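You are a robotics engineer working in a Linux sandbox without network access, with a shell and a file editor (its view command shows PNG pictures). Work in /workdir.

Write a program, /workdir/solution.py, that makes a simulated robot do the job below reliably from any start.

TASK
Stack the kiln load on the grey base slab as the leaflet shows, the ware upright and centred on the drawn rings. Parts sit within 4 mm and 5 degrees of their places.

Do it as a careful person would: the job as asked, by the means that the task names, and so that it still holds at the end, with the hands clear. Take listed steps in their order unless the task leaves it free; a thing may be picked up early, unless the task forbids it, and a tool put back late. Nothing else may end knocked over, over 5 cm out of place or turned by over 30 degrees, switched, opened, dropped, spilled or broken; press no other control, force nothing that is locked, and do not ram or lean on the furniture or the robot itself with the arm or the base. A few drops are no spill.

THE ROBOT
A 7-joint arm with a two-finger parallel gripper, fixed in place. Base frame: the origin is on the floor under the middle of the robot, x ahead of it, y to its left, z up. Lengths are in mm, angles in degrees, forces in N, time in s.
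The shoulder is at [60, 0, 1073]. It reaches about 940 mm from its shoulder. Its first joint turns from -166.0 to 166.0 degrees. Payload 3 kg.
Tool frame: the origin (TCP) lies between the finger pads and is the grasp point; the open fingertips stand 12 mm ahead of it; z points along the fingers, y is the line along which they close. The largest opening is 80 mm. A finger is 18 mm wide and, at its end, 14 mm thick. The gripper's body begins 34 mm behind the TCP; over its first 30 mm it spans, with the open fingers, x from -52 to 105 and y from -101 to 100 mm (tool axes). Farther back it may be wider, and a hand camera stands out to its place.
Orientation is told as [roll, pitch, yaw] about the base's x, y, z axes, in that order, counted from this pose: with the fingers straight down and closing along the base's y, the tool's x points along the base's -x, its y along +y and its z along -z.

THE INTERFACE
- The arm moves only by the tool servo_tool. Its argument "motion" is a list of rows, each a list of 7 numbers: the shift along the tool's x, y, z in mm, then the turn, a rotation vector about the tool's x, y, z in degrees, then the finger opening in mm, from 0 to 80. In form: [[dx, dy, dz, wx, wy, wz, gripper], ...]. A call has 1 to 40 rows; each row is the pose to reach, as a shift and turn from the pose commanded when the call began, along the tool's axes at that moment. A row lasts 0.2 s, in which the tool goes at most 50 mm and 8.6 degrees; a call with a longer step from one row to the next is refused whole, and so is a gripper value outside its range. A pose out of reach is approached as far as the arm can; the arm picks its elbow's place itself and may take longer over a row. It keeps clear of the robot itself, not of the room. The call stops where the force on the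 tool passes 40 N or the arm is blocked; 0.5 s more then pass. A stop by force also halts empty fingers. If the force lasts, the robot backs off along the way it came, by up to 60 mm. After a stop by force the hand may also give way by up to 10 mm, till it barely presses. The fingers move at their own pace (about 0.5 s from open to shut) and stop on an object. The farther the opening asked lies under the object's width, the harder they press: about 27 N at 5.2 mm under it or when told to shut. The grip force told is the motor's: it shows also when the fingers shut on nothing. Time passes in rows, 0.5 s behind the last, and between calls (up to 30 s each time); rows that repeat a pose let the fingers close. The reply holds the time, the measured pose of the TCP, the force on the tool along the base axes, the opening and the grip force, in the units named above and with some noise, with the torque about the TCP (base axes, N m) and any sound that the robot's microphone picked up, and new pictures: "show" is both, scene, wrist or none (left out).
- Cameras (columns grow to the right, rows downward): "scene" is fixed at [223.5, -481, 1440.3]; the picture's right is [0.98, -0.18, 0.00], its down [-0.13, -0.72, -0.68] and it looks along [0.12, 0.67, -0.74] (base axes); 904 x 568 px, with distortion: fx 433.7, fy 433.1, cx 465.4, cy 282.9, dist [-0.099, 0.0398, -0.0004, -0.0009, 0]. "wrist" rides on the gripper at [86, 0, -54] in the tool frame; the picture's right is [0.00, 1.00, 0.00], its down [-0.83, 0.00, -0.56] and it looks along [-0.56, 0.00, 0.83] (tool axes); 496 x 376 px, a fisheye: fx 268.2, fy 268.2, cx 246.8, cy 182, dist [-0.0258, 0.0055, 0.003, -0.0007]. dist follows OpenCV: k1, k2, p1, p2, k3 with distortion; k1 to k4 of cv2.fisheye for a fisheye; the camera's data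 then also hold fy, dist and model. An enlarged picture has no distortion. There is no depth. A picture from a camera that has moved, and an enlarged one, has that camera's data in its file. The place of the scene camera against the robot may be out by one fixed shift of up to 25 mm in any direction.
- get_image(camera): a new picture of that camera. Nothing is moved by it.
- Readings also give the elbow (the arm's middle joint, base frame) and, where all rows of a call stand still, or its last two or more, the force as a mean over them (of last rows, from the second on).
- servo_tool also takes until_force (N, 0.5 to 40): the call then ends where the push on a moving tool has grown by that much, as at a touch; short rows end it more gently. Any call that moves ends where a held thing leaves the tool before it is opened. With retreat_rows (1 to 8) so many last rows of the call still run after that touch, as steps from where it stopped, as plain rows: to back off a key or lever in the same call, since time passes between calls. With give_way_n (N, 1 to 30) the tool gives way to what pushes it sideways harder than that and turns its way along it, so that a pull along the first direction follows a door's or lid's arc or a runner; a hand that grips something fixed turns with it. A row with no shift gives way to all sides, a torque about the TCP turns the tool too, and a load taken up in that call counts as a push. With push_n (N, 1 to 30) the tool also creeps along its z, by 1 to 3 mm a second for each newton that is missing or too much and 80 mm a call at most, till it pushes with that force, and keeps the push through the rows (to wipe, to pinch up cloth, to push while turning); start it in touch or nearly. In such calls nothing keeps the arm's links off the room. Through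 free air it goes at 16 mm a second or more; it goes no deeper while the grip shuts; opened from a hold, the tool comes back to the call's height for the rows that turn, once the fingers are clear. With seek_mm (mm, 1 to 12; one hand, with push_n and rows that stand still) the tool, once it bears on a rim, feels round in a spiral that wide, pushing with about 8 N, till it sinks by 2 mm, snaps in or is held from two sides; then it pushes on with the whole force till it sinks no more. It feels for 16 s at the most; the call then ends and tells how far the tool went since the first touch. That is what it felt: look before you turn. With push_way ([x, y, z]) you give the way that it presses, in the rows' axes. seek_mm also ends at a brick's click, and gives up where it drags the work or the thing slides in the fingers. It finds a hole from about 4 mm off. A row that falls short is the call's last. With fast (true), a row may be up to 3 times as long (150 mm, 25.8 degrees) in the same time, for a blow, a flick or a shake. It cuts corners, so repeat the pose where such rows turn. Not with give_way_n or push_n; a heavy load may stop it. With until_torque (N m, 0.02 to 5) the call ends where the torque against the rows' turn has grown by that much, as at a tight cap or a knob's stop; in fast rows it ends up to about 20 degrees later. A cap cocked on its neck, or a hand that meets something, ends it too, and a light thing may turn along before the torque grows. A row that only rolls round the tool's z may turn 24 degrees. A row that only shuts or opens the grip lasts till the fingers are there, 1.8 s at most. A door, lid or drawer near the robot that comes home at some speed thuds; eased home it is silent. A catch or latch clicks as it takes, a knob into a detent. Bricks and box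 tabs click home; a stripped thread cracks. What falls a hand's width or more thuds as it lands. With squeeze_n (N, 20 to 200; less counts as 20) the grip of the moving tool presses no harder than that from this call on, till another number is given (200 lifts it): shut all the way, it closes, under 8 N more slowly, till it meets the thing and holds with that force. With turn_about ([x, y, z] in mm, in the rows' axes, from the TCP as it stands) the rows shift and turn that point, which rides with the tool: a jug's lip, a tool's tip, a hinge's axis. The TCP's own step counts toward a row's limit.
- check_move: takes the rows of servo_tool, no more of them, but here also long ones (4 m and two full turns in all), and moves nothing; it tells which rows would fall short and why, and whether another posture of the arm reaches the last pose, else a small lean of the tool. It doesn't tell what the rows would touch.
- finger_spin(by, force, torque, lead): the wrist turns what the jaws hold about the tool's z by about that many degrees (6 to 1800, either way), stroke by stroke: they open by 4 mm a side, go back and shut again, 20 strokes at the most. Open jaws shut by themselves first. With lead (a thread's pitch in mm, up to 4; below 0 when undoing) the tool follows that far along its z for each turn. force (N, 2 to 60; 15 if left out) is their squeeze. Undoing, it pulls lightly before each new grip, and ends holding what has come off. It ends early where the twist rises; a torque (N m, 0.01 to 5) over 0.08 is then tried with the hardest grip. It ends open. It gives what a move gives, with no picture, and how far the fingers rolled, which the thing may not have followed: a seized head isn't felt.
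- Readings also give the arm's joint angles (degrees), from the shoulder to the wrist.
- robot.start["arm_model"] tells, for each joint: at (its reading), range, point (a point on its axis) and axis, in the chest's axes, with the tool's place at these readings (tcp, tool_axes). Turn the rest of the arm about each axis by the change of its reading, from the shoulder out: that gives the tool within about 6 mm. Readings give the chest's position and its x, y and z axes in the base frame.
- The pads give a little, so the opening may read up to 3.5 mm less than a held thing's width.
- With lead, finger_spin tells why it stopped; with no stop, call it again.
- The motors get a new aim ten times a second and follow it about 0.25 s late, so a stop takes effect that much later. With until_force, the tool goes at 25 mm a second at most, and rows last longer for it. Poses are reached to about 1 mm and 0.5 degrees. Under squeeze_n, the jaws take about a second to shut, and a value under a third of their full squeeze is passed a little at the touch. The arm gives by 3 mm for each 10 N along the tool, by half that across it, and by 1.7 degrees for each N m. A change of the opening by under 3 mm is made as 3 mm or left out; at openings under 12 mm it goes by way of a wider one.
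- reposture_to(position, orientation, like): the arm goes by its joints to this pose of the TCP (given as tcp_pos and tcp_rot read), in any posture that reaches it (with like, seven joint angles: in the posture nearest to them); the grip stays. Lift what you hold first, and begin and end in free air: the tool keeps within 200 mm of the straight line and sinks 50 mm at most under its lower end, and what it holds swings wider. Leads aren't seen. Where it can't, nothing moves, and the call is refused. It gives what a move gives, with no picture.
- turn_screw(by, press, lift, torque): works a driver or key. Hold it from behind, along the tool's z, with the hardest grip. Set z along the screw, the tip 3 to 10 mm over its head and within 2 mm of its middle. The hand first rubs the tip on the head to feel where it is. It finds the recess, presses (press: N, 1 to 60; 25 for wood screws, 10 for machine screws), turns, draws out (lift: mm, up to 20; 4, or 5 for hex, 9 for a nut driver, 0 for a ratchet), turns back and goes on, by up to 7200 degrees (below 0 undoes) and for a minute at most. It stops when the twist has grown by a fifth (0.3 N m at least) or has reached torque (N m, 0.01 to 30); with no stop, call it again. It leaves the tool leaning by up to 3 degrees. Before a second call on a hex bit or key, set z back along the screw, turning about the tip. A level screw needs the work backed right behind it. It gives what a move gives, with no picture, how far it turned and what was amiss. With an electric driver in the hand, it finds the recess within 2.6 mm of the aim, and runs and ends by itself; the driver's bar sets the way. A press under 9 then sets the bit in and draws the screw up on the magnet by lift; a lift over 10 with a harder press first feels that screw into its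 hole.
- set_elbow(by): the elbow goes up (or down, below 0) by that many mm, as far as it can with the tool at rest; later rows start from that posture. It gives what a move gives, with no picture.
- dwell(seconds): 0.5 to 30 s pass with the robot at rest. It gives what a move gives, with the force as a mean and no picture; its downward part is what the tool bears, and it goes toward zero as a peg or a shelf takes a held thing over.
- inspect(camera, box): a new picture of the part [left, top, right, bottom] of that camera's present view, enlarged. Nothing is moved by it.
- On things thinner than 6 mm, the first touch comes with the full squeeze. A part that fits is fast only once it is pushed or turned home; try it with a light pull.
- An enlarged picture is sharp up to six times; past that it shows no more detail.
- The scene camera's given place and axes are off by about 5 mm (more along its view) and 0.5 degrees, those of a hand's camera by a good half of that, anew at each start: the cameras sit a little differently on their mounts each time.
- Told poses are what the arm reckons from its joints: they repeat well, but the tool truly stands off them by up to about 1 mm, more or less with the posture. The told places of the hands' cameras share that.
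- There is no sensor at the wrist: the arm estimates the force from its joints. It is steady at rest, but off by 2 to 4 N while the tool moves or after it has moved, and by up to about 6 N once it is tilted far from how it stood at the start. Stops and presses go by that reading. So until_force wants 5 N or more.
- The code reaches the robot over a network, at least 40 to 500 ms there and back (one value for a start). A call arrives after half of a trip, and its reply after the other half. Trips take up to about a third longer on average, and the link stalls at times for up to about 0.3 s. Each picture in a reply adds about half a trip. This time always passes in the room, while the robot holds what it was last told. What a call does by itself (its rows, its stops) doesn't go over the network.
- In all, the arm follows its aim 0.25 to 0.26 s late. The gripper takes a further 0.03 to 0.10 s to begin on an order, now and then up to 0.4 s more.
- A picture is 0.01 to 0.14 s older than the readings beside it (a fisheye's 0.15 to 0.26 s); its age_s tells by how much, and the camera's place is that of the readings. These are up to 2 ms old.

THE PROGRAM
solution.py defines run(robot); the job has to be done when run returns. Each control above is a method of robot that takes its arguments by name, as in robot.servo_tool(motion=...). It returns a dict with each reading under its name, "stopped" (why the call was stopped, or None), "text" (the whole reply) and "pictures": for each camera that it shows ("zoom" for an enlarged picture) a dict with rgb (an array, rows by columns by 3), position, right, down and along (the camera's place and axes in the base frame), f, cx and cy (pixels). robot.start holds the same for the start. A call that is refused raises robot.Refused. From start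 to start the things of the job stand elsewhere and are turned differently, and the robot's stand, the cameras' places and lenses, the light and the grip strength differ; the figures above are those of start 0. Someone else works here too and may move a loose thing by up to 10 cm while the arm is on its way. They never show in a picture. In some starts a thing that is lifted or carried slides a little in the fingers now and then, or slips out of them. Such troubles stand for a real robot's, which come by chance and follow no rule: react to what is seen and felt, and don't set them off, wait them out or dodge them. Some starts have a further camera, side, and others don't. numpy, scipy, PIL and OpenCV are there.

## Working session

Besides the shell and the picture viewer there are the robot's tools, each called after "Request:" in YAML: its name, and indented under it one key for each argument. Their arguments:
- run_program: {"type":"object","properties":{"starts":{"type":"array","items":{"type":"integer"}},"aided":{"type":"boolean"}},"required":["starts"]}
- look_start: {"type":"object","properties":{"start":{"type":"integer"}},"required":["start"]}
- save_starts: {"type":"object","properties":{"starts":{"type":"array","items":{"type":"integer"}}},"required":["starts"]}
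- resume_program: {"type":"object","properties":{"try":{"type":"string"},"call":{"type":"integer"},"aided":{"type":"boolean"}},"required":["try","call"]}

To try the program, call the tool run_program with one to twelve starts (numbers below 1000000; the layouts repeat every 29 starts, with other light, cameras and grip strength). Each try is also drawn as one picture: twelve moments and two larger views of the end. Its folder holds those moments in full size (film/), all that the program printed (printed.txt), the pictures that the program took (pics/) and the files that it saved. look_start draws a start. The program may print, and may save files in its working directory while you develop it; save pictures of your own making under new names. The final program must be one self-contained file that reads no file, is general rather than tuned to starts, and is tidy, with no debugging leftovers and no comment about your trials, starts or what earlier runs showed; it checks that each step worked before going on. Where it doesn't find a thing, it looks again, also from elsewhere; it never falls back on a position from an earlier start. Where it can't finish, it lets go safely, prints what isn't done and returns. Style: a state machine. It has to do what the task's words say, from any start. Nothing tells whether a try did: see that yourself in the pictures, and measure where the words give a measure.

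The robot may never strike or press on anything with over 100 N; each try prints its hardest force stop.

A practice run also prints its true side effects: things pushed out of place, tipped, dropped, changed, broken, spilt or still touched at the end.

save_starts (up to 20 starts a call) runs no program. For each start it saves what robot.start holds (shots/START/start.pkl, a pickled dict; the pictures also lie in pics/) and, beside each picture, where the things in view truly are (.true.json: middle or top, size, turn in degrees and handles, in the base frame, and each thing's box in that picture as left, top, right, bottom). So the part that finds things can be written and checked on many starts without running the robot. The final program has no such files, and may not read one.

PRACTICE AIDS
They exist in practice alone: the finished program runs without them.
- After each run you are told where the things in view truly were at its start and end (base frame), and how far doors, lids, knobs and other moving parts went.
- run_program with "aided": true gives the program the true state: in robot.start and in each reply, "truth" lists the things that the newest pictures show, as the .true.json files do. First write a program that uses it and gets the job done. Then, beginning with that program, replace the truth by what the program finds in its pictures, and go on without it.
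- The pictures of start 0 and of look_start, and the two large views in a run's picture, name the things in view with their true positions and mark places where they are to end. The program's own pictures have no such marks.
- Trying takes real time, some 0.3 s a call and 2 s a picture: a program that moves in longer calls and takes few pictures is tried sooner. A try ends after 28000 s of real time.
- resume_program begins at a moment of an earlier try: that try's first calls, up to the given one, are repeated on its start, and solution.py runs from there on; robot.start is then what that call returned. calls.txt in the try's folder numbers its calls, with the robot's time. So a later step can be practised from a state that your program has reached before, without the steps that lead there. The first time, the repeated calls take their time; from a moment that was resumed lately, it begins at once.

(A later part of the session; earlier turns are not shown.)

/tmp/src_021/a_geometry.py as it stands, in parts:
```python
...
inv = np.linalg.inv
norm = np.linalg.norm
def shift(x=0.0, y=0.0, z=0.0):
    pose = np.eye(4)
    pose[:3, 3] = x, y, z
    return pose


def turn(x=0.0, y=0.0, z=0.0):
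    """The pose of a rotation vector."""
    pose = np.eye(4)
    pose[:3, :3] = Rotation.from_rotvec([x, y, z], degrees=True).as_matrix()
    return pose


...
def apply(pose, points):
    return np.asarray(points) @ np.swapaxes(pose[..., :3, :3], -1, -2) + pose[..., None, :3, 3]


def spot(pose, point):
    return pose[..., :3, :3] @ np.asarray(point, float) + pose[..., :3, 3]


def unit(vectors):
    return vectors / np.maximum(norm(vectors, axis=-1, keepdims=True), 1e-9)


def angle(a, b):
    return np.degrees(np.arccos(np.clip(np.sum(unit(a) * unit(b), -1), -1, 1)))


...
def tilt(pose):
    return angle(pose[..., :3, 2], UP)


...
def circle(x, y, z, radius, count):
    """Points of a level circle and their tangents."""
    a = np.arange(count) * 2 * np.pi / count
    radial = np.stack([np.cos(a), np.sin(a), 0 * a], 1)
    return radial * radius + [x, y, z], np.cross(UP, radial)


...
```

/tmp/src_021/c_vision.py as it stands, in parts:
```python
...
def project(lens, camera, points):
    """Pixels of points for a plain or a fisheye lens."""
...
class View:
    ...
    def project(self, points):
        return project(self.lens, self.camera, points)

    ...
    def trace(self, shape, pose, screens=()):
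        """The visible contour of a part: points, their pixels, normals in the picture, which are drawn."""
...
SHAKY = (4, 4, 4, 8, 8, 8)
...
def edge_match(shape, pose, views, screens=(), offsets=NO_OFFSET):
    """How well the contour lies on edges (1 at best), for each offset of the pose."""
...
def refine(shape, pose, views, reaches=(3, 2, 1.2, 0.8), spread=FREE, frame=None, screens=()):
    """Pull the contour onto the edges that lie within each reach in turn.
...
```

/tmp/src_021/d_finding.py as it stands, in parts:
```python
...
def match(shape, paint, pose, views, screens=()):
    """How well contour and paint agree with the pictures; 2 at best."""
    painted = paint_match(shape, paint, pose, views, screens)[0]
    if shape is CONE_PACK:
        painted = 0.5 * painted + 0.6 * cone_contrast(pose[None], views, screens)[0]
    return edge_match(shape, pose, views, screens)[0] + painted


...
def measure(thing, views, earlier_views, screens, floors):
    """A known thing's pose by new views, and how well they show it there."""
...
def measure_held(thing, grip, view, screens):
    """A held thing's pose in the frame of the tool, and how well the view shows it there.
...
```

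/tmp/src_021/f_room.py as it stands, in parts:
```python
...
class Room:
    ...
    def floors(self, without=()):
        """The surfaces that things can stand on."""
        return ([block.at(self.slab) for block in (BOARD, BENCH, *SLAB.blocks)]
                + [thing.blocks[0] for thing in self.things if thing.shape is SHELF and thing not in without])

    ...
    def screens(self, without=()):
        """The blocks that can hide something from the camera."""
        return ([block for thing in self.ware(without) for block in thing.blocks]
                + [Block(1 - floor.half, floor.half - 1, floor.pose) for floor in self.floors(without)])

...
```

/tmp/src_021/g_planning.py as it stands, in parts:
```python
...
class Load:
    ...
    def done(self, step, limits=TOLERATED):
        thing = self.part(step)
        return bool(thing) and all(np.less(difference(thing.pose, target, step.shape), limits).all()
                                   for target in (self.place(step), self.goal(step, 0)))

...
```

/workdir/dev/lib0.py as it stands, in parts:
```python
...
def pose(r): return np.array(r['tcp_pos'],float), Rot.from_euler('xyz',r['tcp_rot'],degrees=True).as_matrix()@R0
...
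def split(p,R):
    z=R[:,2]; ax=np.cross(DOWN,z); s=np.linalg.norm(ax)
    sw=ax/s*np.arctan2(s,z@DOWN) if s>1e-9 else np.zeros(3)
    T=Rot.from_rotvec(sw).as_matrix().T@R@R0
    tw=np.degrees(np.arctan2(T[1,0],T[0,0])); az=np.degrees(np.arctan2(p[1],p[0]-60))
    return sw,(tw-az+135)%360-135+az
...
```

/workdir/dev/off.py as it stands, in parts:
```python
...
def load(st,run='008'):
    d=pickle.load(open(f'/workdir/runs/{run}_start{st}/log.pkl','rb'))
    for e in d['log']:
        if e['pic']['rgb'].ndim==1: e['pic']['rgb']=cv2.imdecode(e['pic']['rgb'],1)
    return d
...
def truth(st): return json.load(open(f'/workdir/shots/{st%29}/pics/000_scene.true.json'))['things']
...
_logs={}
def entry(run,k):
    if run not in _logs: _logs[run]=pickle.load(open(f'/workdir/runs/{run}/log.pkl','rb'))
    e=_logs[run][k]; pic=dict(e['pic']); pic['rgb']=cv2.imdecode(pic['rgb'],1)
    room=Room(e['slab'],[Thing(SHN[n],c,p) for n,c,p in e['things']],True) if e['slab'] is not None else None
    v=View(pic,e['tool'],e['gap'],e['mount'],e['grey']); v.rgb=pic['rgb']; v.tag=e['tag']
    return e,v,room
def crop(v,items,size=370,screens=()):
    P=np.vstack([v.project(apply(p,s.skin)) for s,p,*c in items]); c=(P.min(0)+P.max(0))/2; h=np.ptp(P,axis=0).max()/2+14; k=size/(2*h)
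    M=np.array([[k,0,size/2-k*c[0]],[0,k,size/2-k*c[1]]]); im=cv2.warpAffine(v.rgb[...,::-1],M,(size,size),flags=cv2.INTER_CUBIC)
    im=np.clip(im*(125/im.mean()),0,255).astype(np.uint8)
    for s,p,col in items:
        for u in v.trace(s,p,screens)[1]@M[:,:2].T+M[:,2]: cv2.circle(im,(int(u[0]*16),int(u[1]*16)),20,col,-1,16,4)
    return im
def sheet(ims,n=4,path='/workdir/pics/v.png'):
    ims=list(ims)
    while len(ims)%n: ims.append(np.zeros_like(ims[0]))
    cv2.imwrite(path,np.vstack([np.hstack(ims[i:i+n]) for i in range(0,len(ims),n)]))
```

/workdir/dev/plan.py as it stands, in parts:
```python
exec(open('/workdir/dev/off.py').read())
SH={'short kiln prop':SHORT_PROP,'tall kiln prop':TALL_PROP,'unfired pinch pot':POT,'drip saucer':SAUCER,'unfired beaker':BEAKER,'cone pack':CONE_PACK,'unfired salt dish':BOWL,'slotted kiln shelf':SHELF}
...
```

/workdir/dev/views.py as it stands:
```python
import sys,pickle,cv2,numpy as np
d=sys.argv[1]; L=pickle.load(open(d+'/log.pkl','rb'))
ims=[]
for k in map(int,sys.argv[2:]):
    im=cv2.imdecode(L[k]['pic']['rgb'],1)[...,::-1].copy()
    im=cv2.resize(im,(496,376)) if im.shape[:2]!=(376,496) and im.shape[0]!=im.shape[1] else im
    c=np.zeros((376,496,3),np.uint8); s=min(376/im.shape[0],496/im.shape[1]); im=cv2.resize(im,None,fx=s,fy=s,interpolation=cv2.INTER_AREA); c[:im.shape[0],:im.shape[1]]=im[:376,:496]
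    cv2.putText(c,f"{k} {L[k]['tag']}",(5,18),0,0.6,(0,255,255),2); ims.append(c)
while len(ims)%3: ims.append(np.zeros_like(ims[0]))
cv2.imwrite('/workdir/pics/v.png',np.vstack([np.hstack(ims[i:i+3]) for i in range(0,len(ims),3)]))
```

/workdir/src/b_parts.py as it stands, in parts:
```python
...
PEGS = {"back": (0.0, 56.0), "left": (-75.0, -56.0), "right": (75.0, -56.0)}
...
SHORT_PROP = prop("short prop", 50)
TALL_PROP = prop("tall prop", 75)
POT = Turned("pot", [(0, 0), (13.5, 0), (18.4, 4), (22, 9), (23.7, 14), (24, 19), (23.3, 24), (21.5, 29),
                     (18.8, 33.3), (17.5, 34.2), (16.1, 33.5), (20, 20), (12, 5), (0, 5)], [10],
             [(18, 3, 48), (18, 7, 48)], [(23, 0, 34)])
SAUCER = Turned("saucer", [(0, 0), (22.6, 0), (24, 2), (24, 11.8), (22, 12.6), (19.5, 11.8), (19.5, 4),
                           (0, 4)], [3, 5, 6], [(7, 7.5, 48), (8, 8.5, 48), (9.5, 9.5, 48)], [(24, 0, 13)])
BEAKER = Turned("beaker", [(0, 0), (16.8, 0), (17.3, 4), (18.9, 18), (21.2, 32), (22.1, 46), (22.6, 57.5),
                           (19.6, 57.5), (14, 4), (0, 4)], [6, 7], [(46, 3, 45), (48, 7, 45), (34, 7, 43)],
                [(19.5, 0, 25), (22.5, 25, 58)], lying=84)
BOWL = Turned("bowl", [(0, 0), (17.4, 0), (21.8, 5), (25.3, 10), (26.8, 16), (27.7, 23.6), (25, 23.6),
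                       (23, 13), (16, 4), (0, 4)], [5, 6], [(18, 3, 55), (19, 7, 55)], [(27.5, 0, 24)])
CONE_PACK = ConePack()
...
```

```bash
cd /workdir; cat > dev/t1.py <<'EOF'
exec(open('/workdir/dev/off.py').read())
ims=[]
for a in sys.argv[1:]:
  run,ks=a.split(':')
  for k in map(int,ks.split(',')):
    e,v,room=entry(run,k); th=room.things[e['move'][0]]; sc=room.screens((th,))
    if e['holding']:
        p0=v.tool@e['move'][1]; s,p=measure_held(th,e['move'][1],v,sc); p=v.tool@p
    else:
        p0=th.pose; s,p=measure(th,[v],(),sc,room.floors((th,)))
    print(run,k,round(s,2),round(edge_match(th.shape,p,[v],sc)[0],2),round(tilt(p0),1),round(tilt(p),1))
    ims.append(crop(v,[(th.shape,p0,(0,255,0)),(th.shape,p,(0,0,255))],screens=sc))
sheet(ims)
EOF
OMP_NUM_THREADS=1 python3 dev/t1.py 021_start22:39,40 021_start6:68,69,70,71,72,77; cp pics/v.png pics/v1.png; python3 dev/views.py runs/021_start22 39 40; cp pics/v.png pics/v2.png;  python3 dev/views.py runs/021_start6 68 71 72 77 78 79
```

```text
021_start22 39 1.82 0.92 0.0 0.0
021_start22 40 0.3 0.3 0.0 0.0
021_start6 68 1.84 0.84 30.5 40.2
021_start6 69 1.83 0.83 40.2 48.6
021_start6 70 1.82 0.82 48.0 56.6
021_start6 71 1.82 0.82 56.8 59.4
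021_start6 72 1.45 0.48 59.4 60.4
021_start6 77 1.72 0.72 0.0 0.0
```

View /workdir/pics/v1.png

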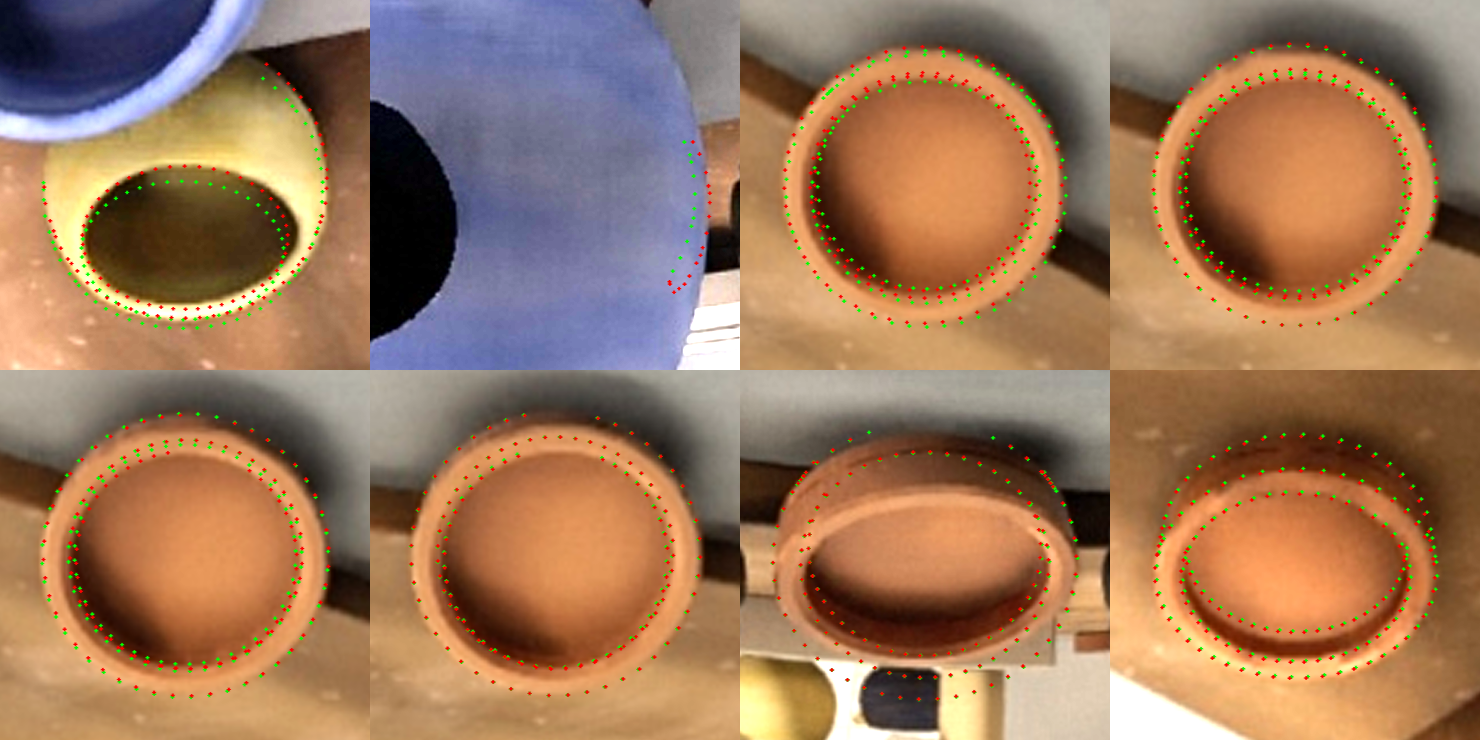

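View /workdir/pics/v2.png

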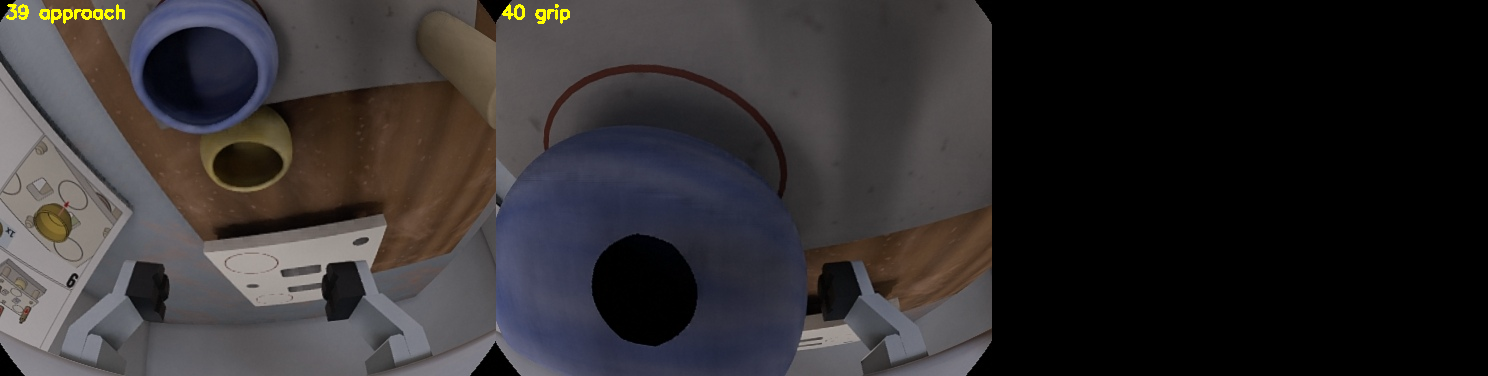

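View /workdir/pics/v.png

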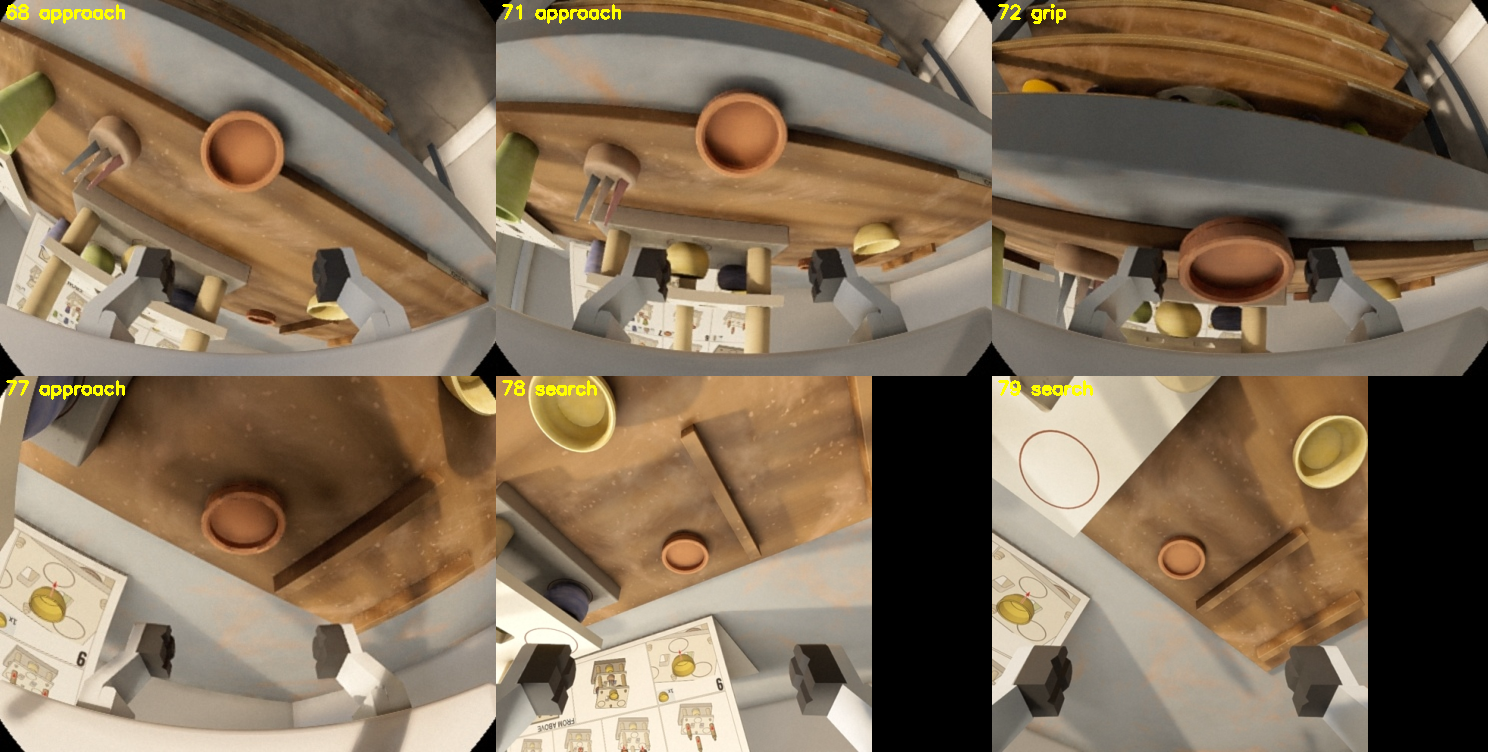

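```bash
cd /workdir; cat > dev/fk.py <<'EOF'
exec(open('/workdir/dev/off.py').read())
def model(st): return pickle.load(open(f'/workdir/shots/{st%29}/start.pkl','rb'))
def fk(s,q):
    m=s['arm_model']; T=shift(0,0,1073); out=[]
    for j,a in zip(m['joints'],q):
        p=np.array(j['point'],float); ax=np.array(j['axis'],float)
        out.append((spot(T,p),T[:3,:3]@ax))
        T=T@shift(*p)@turn(*ax*(a-j['at']))@shift(*-p)
    return out,spot(T,m['tcp'])
if __name__=='__main__':
    s=model(6); print(s['arm_model'])
    e,v,room=entry('021_start6',77); I=inv(room.slab)
    for q in ([23,77,15,42,-15,46,-6],):
        out,t=fk(s,q)
        for p,a in out: print(spot(I,p).round(),(I[:3,:3]@a).round(2))
        print(spot(I,t).round())
EOF
python3 dev/fk.py; sed -n '597,606p;771,783p' runs/021_start6/trace.txt | cut -c1-170
```

```text
{'at': [30.02, -15.52, 0.63, 146.65, 0.25, 48.9, 30.37], 'range': [[-164.0, 164.0], [-99.0, 99.0], [-164.0, 164.0], [6.0, 174.0], [-164.0, 164.0], [-33.0, 179.0], [-209.0, 119.0]], 'point': [[60.0, 0.0, 0.0], [60.0, 0.0, 0.0], [-13.2, -42.3, 304.5], [55.2, -1.7, 326.6], [351.0, 172.8, 136.1], [351.0, 172.8, 136.1], [426.8, 217.4, 29.0]], 'axis': [[0.0, 0.0, 1.0], [-0.5003, 0.8659, 0.0], [-0.2316, -0.1338, 0.9635], [-0.5094, 0.8605, -0.0029], [0.6491, 0.382, -0.6578], [-0.507, 0.862, 0.0003], [-0.0007, -0.0001, -1.0]], 'slides': [False, False, False, False, False, False, False], 'tcp': [426.7, 217.3, -71.0], 'tool_axes': [[-1.0, -0.0016, 0.0007], [-0.0016, 1.0, -0.0001], [-0.0007, -0.0001, -1.0]]}
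   plan saucer [-194.    65.9  -22. ] t0.0 h90 -> [-63.  42.  61.] t0.0 h20 cost 8.3 w48 lean 15
APPROACH left saucer [1065s cpu 390]
   t748.5 [-189.8   61.3  186.1] t14.2 h-58 gap 60.6 gf 0.1 F [1.5, -0.6, -1.6] q [12, 62, 37, 51, -34, 61, -171]  []
   t750.2 [-191.9   63.5   66.7] t15.0 h-50 gap 60.6 gf 0.0 F [1.6, -0.9, 1.1] q [13, 72, 34, 50, -37, 51, -178]  []
   view 80
   seen saucet=1.87(0.5/0)
GRIP left saucer [1068s cpu 390]
   t752.0 [-193.2   64.6   34.6] t15.0 h-50 gap 60.6 gf 0.1 F [1.7, 1.1, 0.4] q [15, 77, 34, 46, -37, 50, -179]  []
   t754.2 [-194.1   71.6   22.9] t16.4 h-50 gap 60.6 gf 0.0 F [0.7, 0.5, 1.4] q [16, 80, 33, 41, -36, 49, -180] row 1: the arm was blocked (hand on something outside); th
   !! Trouble('the arm stopped short (stopped in row 1: the arm was blocked (hand on something outside); the commanded pose is now the measured one)')
   plan saucer [-193.7   66.2  -22. ] t0.0 h90 -> [63. 42. 61.] t0.0 h-130 cost 12.9 w48 lean 30
APPROACH right saucer [1257s cpu 437]
   t912.2 [-196.2   61.6   66.1] t29.6 h70 gap 61.5 gf 0.1 F [0.3, 1.1, 0.5] q [29, 67, 10, 53, -44, 49, 78]  []
   view 96
   seen saucet=1.88(5.5/0) saucet=1.79(0.3/0)
GRIP right saucer [1259s cpu 437]
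   t914.1 [-194.7   61.7   33.3] t30.1 h70 gap 61.5 gf 0.1 F [0.2, 0.7, 0.1] q [30, 71, 8, 51, -45, 47, 79]  []
   t916.5 [-195.5   61.6   -4.2] t30.3 h70 gap 61.5 gf 0.0 F [-0.4, -0.9, 0.5] q [31, 78, 7, 44, -44, 47, 79]  []
   view 97
   seen saucet=1.74(0.2/0)
   t918.6 [-195.3   61.2   -4.3] t30.0 h70 gap 47.3 gf 17.0 F [0.4, -0.6, 0.4] q [31, 78, 8, 44, -44, 48, 79]  []
   t920.1 [-194.3   61.3   20.4] t30.0 h70 gap 47.3 gf 17.9 F [0.1, -0.3, 0.7] q [30, 74, 8, 48, -44, 48, 79]  []
CARRY right saucer [1266s cpu 437]Traceback (most recent call last):
  File "/workdir/dev/fk.py", line 14, in <module>
    out,t=fk(s,q)
          ~~^^^^^
  File "/workdir/dev/fk.py", line 5, in fk
    for j,a in zip(m['joints'],q):
                   ~^^^^^^^^^^
KeyError: 'joints'
```

```bash
cd /workdir; cat > dev/fk.py <<'EOF'
exec(open('/workdir/dev/off.py').read())
def model(st): return pickle.load(open(f'/workdir/shots/{st%29}/start.pkl','rb'))
def fk(s,q):
    m=s['arm_model']; T=shift(0,0,1073); out=[]
    for p,ax,at,a in zip(np.array(m['point']),np.array(m['axis']),m['at'],q):
        out.append((spot(T,p),T[:3,:3]@ax))
        T=T@shift(*p)@turn(*ax*(a-at))@shift(*-p)
    return out,spot(T,m['tcp'])
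if __name__=='__main__':
    s=model(6)
    e,v,room=entry('021_start6',77); I=inv(room.slab)
    for q in ([22,72,15,48,-15,46,-5],[23,77,15,42,-15,46,-6],[16,80,33,41,-36,49,-180],[31,78,7,44,-44,47,79]):
        out,t=fk(s,q); print(q,'tcp',spot(I,t).round())
        for k in (3,4,5,6): print('  ',k+1,spot(I,out[k][0]).round(),(I[:3,:3]@out[k][1]).round(2))
        w=spot(I,out[5][0]); ax=I[:3,:3]@out[5][1]; f=I[:3,:3]@out[4][1]
        for nm,xy in PEGS.items():
            d=np.array([*xy,156])-w; print('     ',nm,'along j6 %.0f along forearm %.0f third %.0f'%(d@ax,d@f,d@np.cross(ax,f)))
EOF
python3 dev/fk.py
```

```text
[22, 72, 15, 48, -15, 46, -5] tcp [-186.   71.   42.]
   4 [  89. -366.  331.] [-0.87 -0.43  0.25]
   5 [-105.  -44.  218.] [-0.5   0.72 -0.48]
   6 [-105.  -44.  218.] [-0.83 -0.56  0.02]
   7 [-170.   49.  138.] [-0.17  0.21 -0.96]
      back along j6 -144 along forearm 49 third 41
      left along j6 -19 along forearm 6 third 67
      right along j6 -144 along forearm -69 third 105
[23, 77, 15, 42, -15, 46, -6] tcp [-191.   74.   21.]
   4 [  84. -368.  303.] [-0.87 -0.43  0.25]
   5 [-109.  -43.  195.] [-0.5   0.73 -0.46]
   6 [-109.  -43.  195.] [-0.83 -0.55  0.02]
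   7 [-174.   52.  117.] [-0.17  0.22 -0.96]
      back along j6 -146 along forearm 36 third 21
      left along j6 -22 along forearm -8 third 48
      right along j6 -147 along forearm -83 third 84
[16, 80, 33, 41, -36, 49, -180] tcp [-192.   74.   26.]
   4 [  98. -361.  296.] [-0.78 -0.32  0.54]
   5 [-102.  -37.  199.] [-0.57  0.71 -0.41]
   6 [-102.  -37.  199.] [-0.78 -0.63  0.  ]
   7 [-174.   52.  122.] [-0.18  0.22 -0.96]
      back along j6 -138 along forearm 26 third 36
      left along j6 -9 along forearm -11 third 52
      right along j6 -126 along forearm -97 third 91
[31, 78, 7, 44, -44, 47, 79] tcp [-195.   60.   -8.]
   4 [  54. -385.  295.] [-0.84 -0.53  0.12]
   5 [-157.  -82.  163.] [-0.51  0.68 -0.53]
   6 [-157.  -82.  163.] [-0.47 -0.73 -0.5 ]
   7 [-214.   12.   78.] [ 0.18  0.47 -0.86]
      back along j6 -170 along forearm 18 third 120
      left along j6 -54 along forearm -21 third 65
      right along j6 -124 along forearm -97 third 173
```

```bash
cd /workdir; cat > /tmp/w.py <<'EOF'
exec(open('/workdir/dev/fk.py').read().split("if __name__")[0])
ims=[]
for st in range(29):
    s=model(st)
    for name,pic in s['pictures'].items():
        if name=='wrist': continue
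        cam=np.eye(4); cam[:3,:3]=np.c_[pic['right'],pic['down'],pic['along']]; cam[:3,3]=pic['position']
        out,t=fk(s,s['joint angles']); w,ax=out[5]; f=out[4][1]
        F=np.eye(4); F[:3,:3]=np.c_[np.cross(f,ax),f,ax]; F[:3,3]=w
        def P(p):
            l=(p-cam[:3,3])@cam[:3,:3]
            if pic.get('model')=='fisheye': return project(pic,cam,p)
            return cv2.projectPoints(l,np.zeros(3),np.zeros(3),np.array([[pic['f'],0,pic['cx']],[0,pic.get('fy',pic['f']),pic['cy']],[0,0,1]]),np.array(pic.get('dist',[0]*5),float))[0][:,0]
        c=P(w[None])[0]; H,W=pic['rgb'].shape[:2]
        view=abs(unit(w-cam[:3,3])@ax)
        if 60<c[0]<W-60 and 60<c[1]<H-40: ims.append((view,st,name,pic,F,P,c,norm(w-cam[:3,3]),cam))
ims.sort(key=lambda x:x[0]); out=[]
for view,st,name,pic,F,_,c,d,cam in ims[:5]+ims[-1:]:
    def P(p):
        l=(p-cam[:3,3])@cam[:3,:3]
        if pic.get('model')=='fisheye': return project(pic,cam,p)
        return cv2.projectPoints(l,np.zeros(3),np.zeros(3),np.array([[pic['f'],0,pic['cx']],[0,pic.get('fy',pic['f']),pic['cy']],[0,0,1]]),np.array(pic.get('dist',[0]*5),float))[0][:,0]
    h=pic['f']*260/d; k=480/(2*h); M=np.array([[k,0,240-k*c[0]],[0,k,240-k*c[1]]]); im=cv2.warpAffine(pic['rgb'][...,::-1],M,(480,480))
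    for z,col in ((-55,(255,0,0)),(0,(0,255,0)),(55,(0,255,255)),(125,(0,0,255))):
        for u in P(apply(F,circle(0,0,z,52,40)[0]))@M[:,:2].T+M[:,2]: cv2.circle(im,(int(u[0]),int(u[1])),1,col,-1)
    for y in (-100,-200,-300):
        for u in P(apply(F@shift(y=y)@turn(x=90),circle(0,0,0,55,40)[0]))@M[:,:2].T+M[:,2]: cv2.circle(im,(int(u[0]),int(u[1])),1,(255,0,255),-1)
    print(st,name,round(view,2)); out.append(im)
sheet(out,3)
EOF
python3 /tmp/w.py
```

```text
27 scene 0.42
17 scene 0.65
6 scene 0.84
6 scene 0.84
```

View /workdir/pics/v.png

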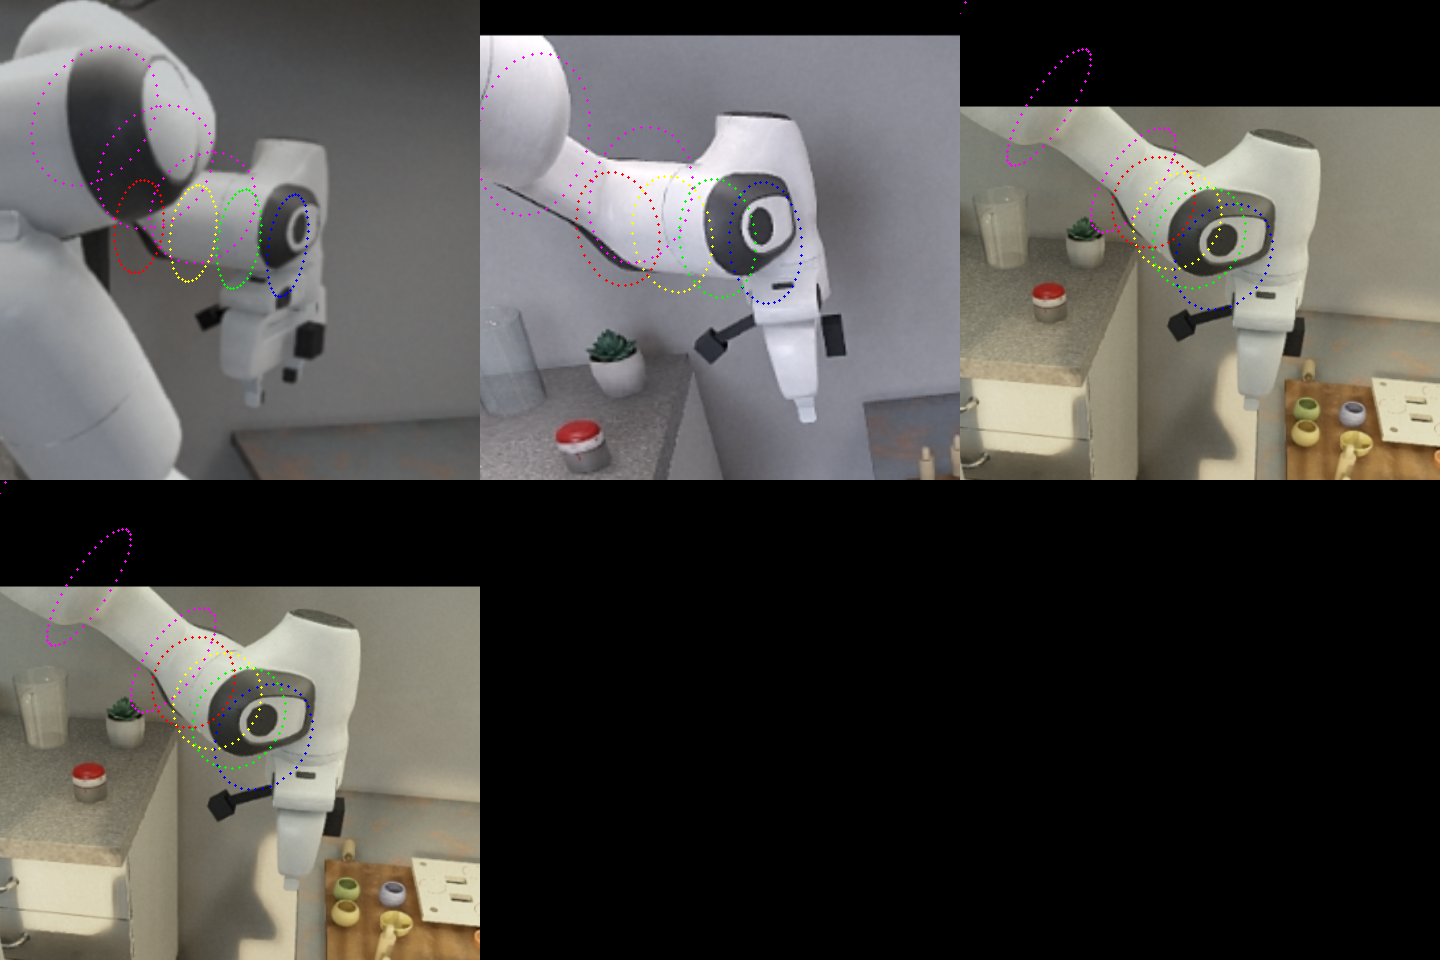

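```bash
cd /workdir; python3 - <<'EOF'
import glob,re
for d in sorted(glob.glob('runs/02[01]_start*')+glob.glob('runs/019*')):
    L=open(d+'/trace.txt').read().split('\n'); o=[]
    for n,l in enumerate(L):
        if l.startswith('   seen'):
            for nm,sc,dd in re.findall(r'([a-z ]{4,6})=(-?[\d.]+)\(([^)]*)\)',l[7:]):
                if float(sc)<1.15: o.append(f"{n+1}:{nm.strip()}={sc}({dd}){'L' if 'LOST' in L[n+1] else ''}")
    print(d[5:],o[:7])
EOF
cat > dev/t6.py <<'EOF'
# tilted things: approach and grip fits against the truth
exec(open('/workdir/dev/off.py').read())
NM={SHORT_PROP:'short kiln prop',TALL_PROP:'tall kiln prop',POT:'unfired pinch pot',SAUCER:'drip saucer',BEAKER:'unfired beaker',CONE_PACK:'cone pack',BOWL:'unfired salt dish'}
for d in sorted(glob.glob('/workdir/runs/02[01]_start*')+glob.glob('/workdir/runs/019*')):
    run=d.split('/')[-1]; st=int(run.split('start')[1]); L=pickle.load(open(d+'/log.pkl','rb')); done=set()
    for k,e in enumerate(L):
        if e['tag']=='approach' and e['move'][0]>=0:
            n,c,p=e['things'][e['move'][0]]
            key=(n,c,tuple(np.round(p[:2,3]/40)))
            if 5<tilt(p)<70 and key not in done:
                done.add(key); e,v,room=entry(run,k); th=room.things[e['move'][0]]
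                t=[t for t in truth(st) if t['name']==NM[th.shape] and norm(np.array(t['centre'])-th.middle)<20]
                sc=room.screens((th,)); fl=room.floors((th,)); o=[]
                for sp in (8,1.5,0.7,0.3):
                    q=refine(th.shape,th.pose,[v],(3,2,1.2,0.8),(4,4,4,sp,sp,8),screens=sc)
                    o.append(f'{tilt(q):.1f}({match(th.shape,c,q,[v],sc):.2f})')
                j=''
                if L[k+1]['tag']=='grip':
                    v2=entry(run,k+1)[1]; q=refine(th.shape,th.pose,[v2,v],(3,2,1.2,0.8),SHAKY,screens=sc); j=f'joint {tilt(q):.1f}'
                print(run,k,n,'true',t[0]['tilt'] if t else '?','survey %.1f'%tilt(p),o,j,'axis-eye %.0f'%angle(v.eye-th.middle,th.pose[:3,2]))
    _logs.clear()
EOF
OMP_NUM_THREADS=1 python3 dev/t6.py
```

```text
019_start0 ['116:cone c=0.99(1.2/0)L']
019_start1 ['153:cone c=1.12(1.7/4)']
019_start5 []
020_start12 ['364:cone c=1.08(0.2/1)', '422:cone c=1.09(0.6/4)', '473:cone c=0.06(1.8/3)L']
020_start14 ['193:cone c=0.92(0.6/3)', '468:cone c=1.12(1.1/5)']
020_start16 ['79:cone c=1.10(0.4/10)', '490:cone c=0.99(1.1/5)']
020_start19 []
020_start21 ['474:cone c=1.08(1.5/2)']
020_start22 ['1637:cone c=1.10(1.9/3)']
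020_start26 []
020_start4 ['345:saucet=0.24(0.4/0)L']
021_start10 ['487:beakeb=0.07(0.0/0)L']
021_start19 ['170:cone c=1.00(0.9/1)', '291:cone c=1.13(1.1/6)']
021_start2 ['261:cone c=0.98(2.3/5)', '392:saucet=0.25(0.0/0)L']
021_start20 ['55:cone c=-0.22(5.0/11)L']
021_start22 ['290:poty=0.04(0.0/0)L', '330:poty=0.26(0.2/0)L', '376:poty=0.27(0.2/0)L', '422:poty=0.27(0.1/0)L', '468:poty=0.29(0.1/0)L', '508:poty=0.27(0.2/0)L', '554:poty=0.17(0.1/0)L']
021_start25 ['413:cone c=1.09(0.3/3)']
021_start26 []
021_start6 ['510:cone c=0.72(1.7/2)L']
019_start0 103 bowl true ? survey 28.8 ['27.4(1.87)', '28.6(1.86)', '28.7(1.86)', '28.8(1.86)'] joint 28.7 axis-eye 9
019_start1 68 saucer true 32 survey 32.6 ['41.2(1.90)', '32.5(1.86)', '32.6(1.85)', '32.6(1.85)']  axis-eye 12
019_start1 80 cone pack true 27 survey 28.8 ['27.5(1.93)', '28.0(1.93)', '28.5(1.92)', '28.7(1.92)'] joint 26.3 axis-eye 26
019_start5 99 bowl true ? survey 38.4 ['37.9(1.84)', '38.4(1.85)', '38.4(1.84)', '38.4(1.84)'] joint 37.0 axis-eye 1
020_start12 27 pot true 45 survey 44.4 ['43.9(1.94)', '44.1(1.94)', '44.3(1.94)', '44.4(1.94)'] joint 44.7 axis-eye 4
020_start14 56 saucer true 31 survey 31.7 ['30.5(1.81)', '31.0(1.80)', '31.4(1.79)', '31.6(1.79)'] joint 30.2 axis-eye 57
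020_start16 73 saucer true 24 survey 25.1 ['23.6(1.78)', '24.3(1.77)', '24.8(1.77)', '25.0(1.76)'] joint 24.7 axis-eye 56
020_start19 26 pot true 33 survey 31.7 ['31.0(1.94)', '31.4(1.94)', '31.6(1.94)', '31.6(1.94)'] joint 31.9 axis-eye 8
020_start19 30 pot true 37 survey 38.0 ['38.4(1.93)', '38.2(1.93)', '38.0(1.93)', '38.0(1.93)'] joint 38.6 axis-eye 60
020_start26 24 pot true 35 survey 32.4 ['34.5(1.94)', '33.4(1.93)', '32.7(1.92)', '32.4(1.92)'] joint 34.7 axis-eye 17
020_start26 66 cone pack true 34 survey 34.0 ['33.3(1.91)', '34.0(1.89)', '34.0(1.89)', '34.0(1.89)'] joint 32.4 axis-eye 58
020_start4 10 cone pack true 28 survey 27.5 ['27.8(1.79)', '27.6(1.79)', '27.4(1.78)', '27.5(1.78)']  axis-eye 1
020_start4 27 pot true 32 survey 31.5 ['33.7(1.90)', '32.2(1.91)', '31.7(1.91)', '31.6(1.91)'] joint 34.2 axis-eye 13
021_start19 26 pot true 33 survey 31.9 ['30.9(1.95)', '31.5(1.94)', '31.8(1.94)', '31.9(1.94)'] joint 31.9 axis-eye 8
021_start19 30 pot true 37 survey 38.4 ['37.3(1.92)', '38.0(1.94)', '38.3(1.94)', '38.4(1.94)'] joint 38.3 axis-eye 6
021_start19 60 saucer true 27 survey 27.2 ['26.4(1.80)', '26.7(1.80)', '27.0(1.79)', '27.2(1.79)'] joint 26.1 axis-eye 55
021_start19 88 bowl true ? survey 38.6 ['37.4(1.75)', '38.6(1.76)', '38.6(1.76)', '38.6(1.76)'] joint 39.6 axis-eye 1
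021_start2 64 cone pack true 34 survey 25.2 ['32.1(1.84)', '26.0(1.77)', '25.4(1.75)', '25.2(1.75)']  axis-eye 54
021_start20 60 saucer true 26 survey 26.2 ['26.0(1.83)', '26.1(1.83)', '26.2(1.82)', '26.2(1.82)'] joint 25.6 axis-eye 55
021_start25 28 pot true 31 survey 31.0 ['31.2(1.94)', '31.1(1.94)', '31.0(1.94)', '31.0(1.94)'] joint 31.1 axis-eye 51
021_start26 22 pot true 35 survey 35.7 ['33.8(1.92)', '34.9(1.90)', '35.5(1.89)', '35.7(1.89)'] joint 35.0 axis-eye 52
021_start26 64 cone pack true 34 survey 33.6 ['34.9(1.89)', '34.4(1.88)', '33.9(1.87)', '33.7(1.85)'] joint 34.2 axis-eye 4
021_start6 68 saucer true 30 survey 30.5 ['40.2(1.84)', '30.1(1.83)', '30.4(1.83)', '30.5(1.83)']  axis-eye 13
```

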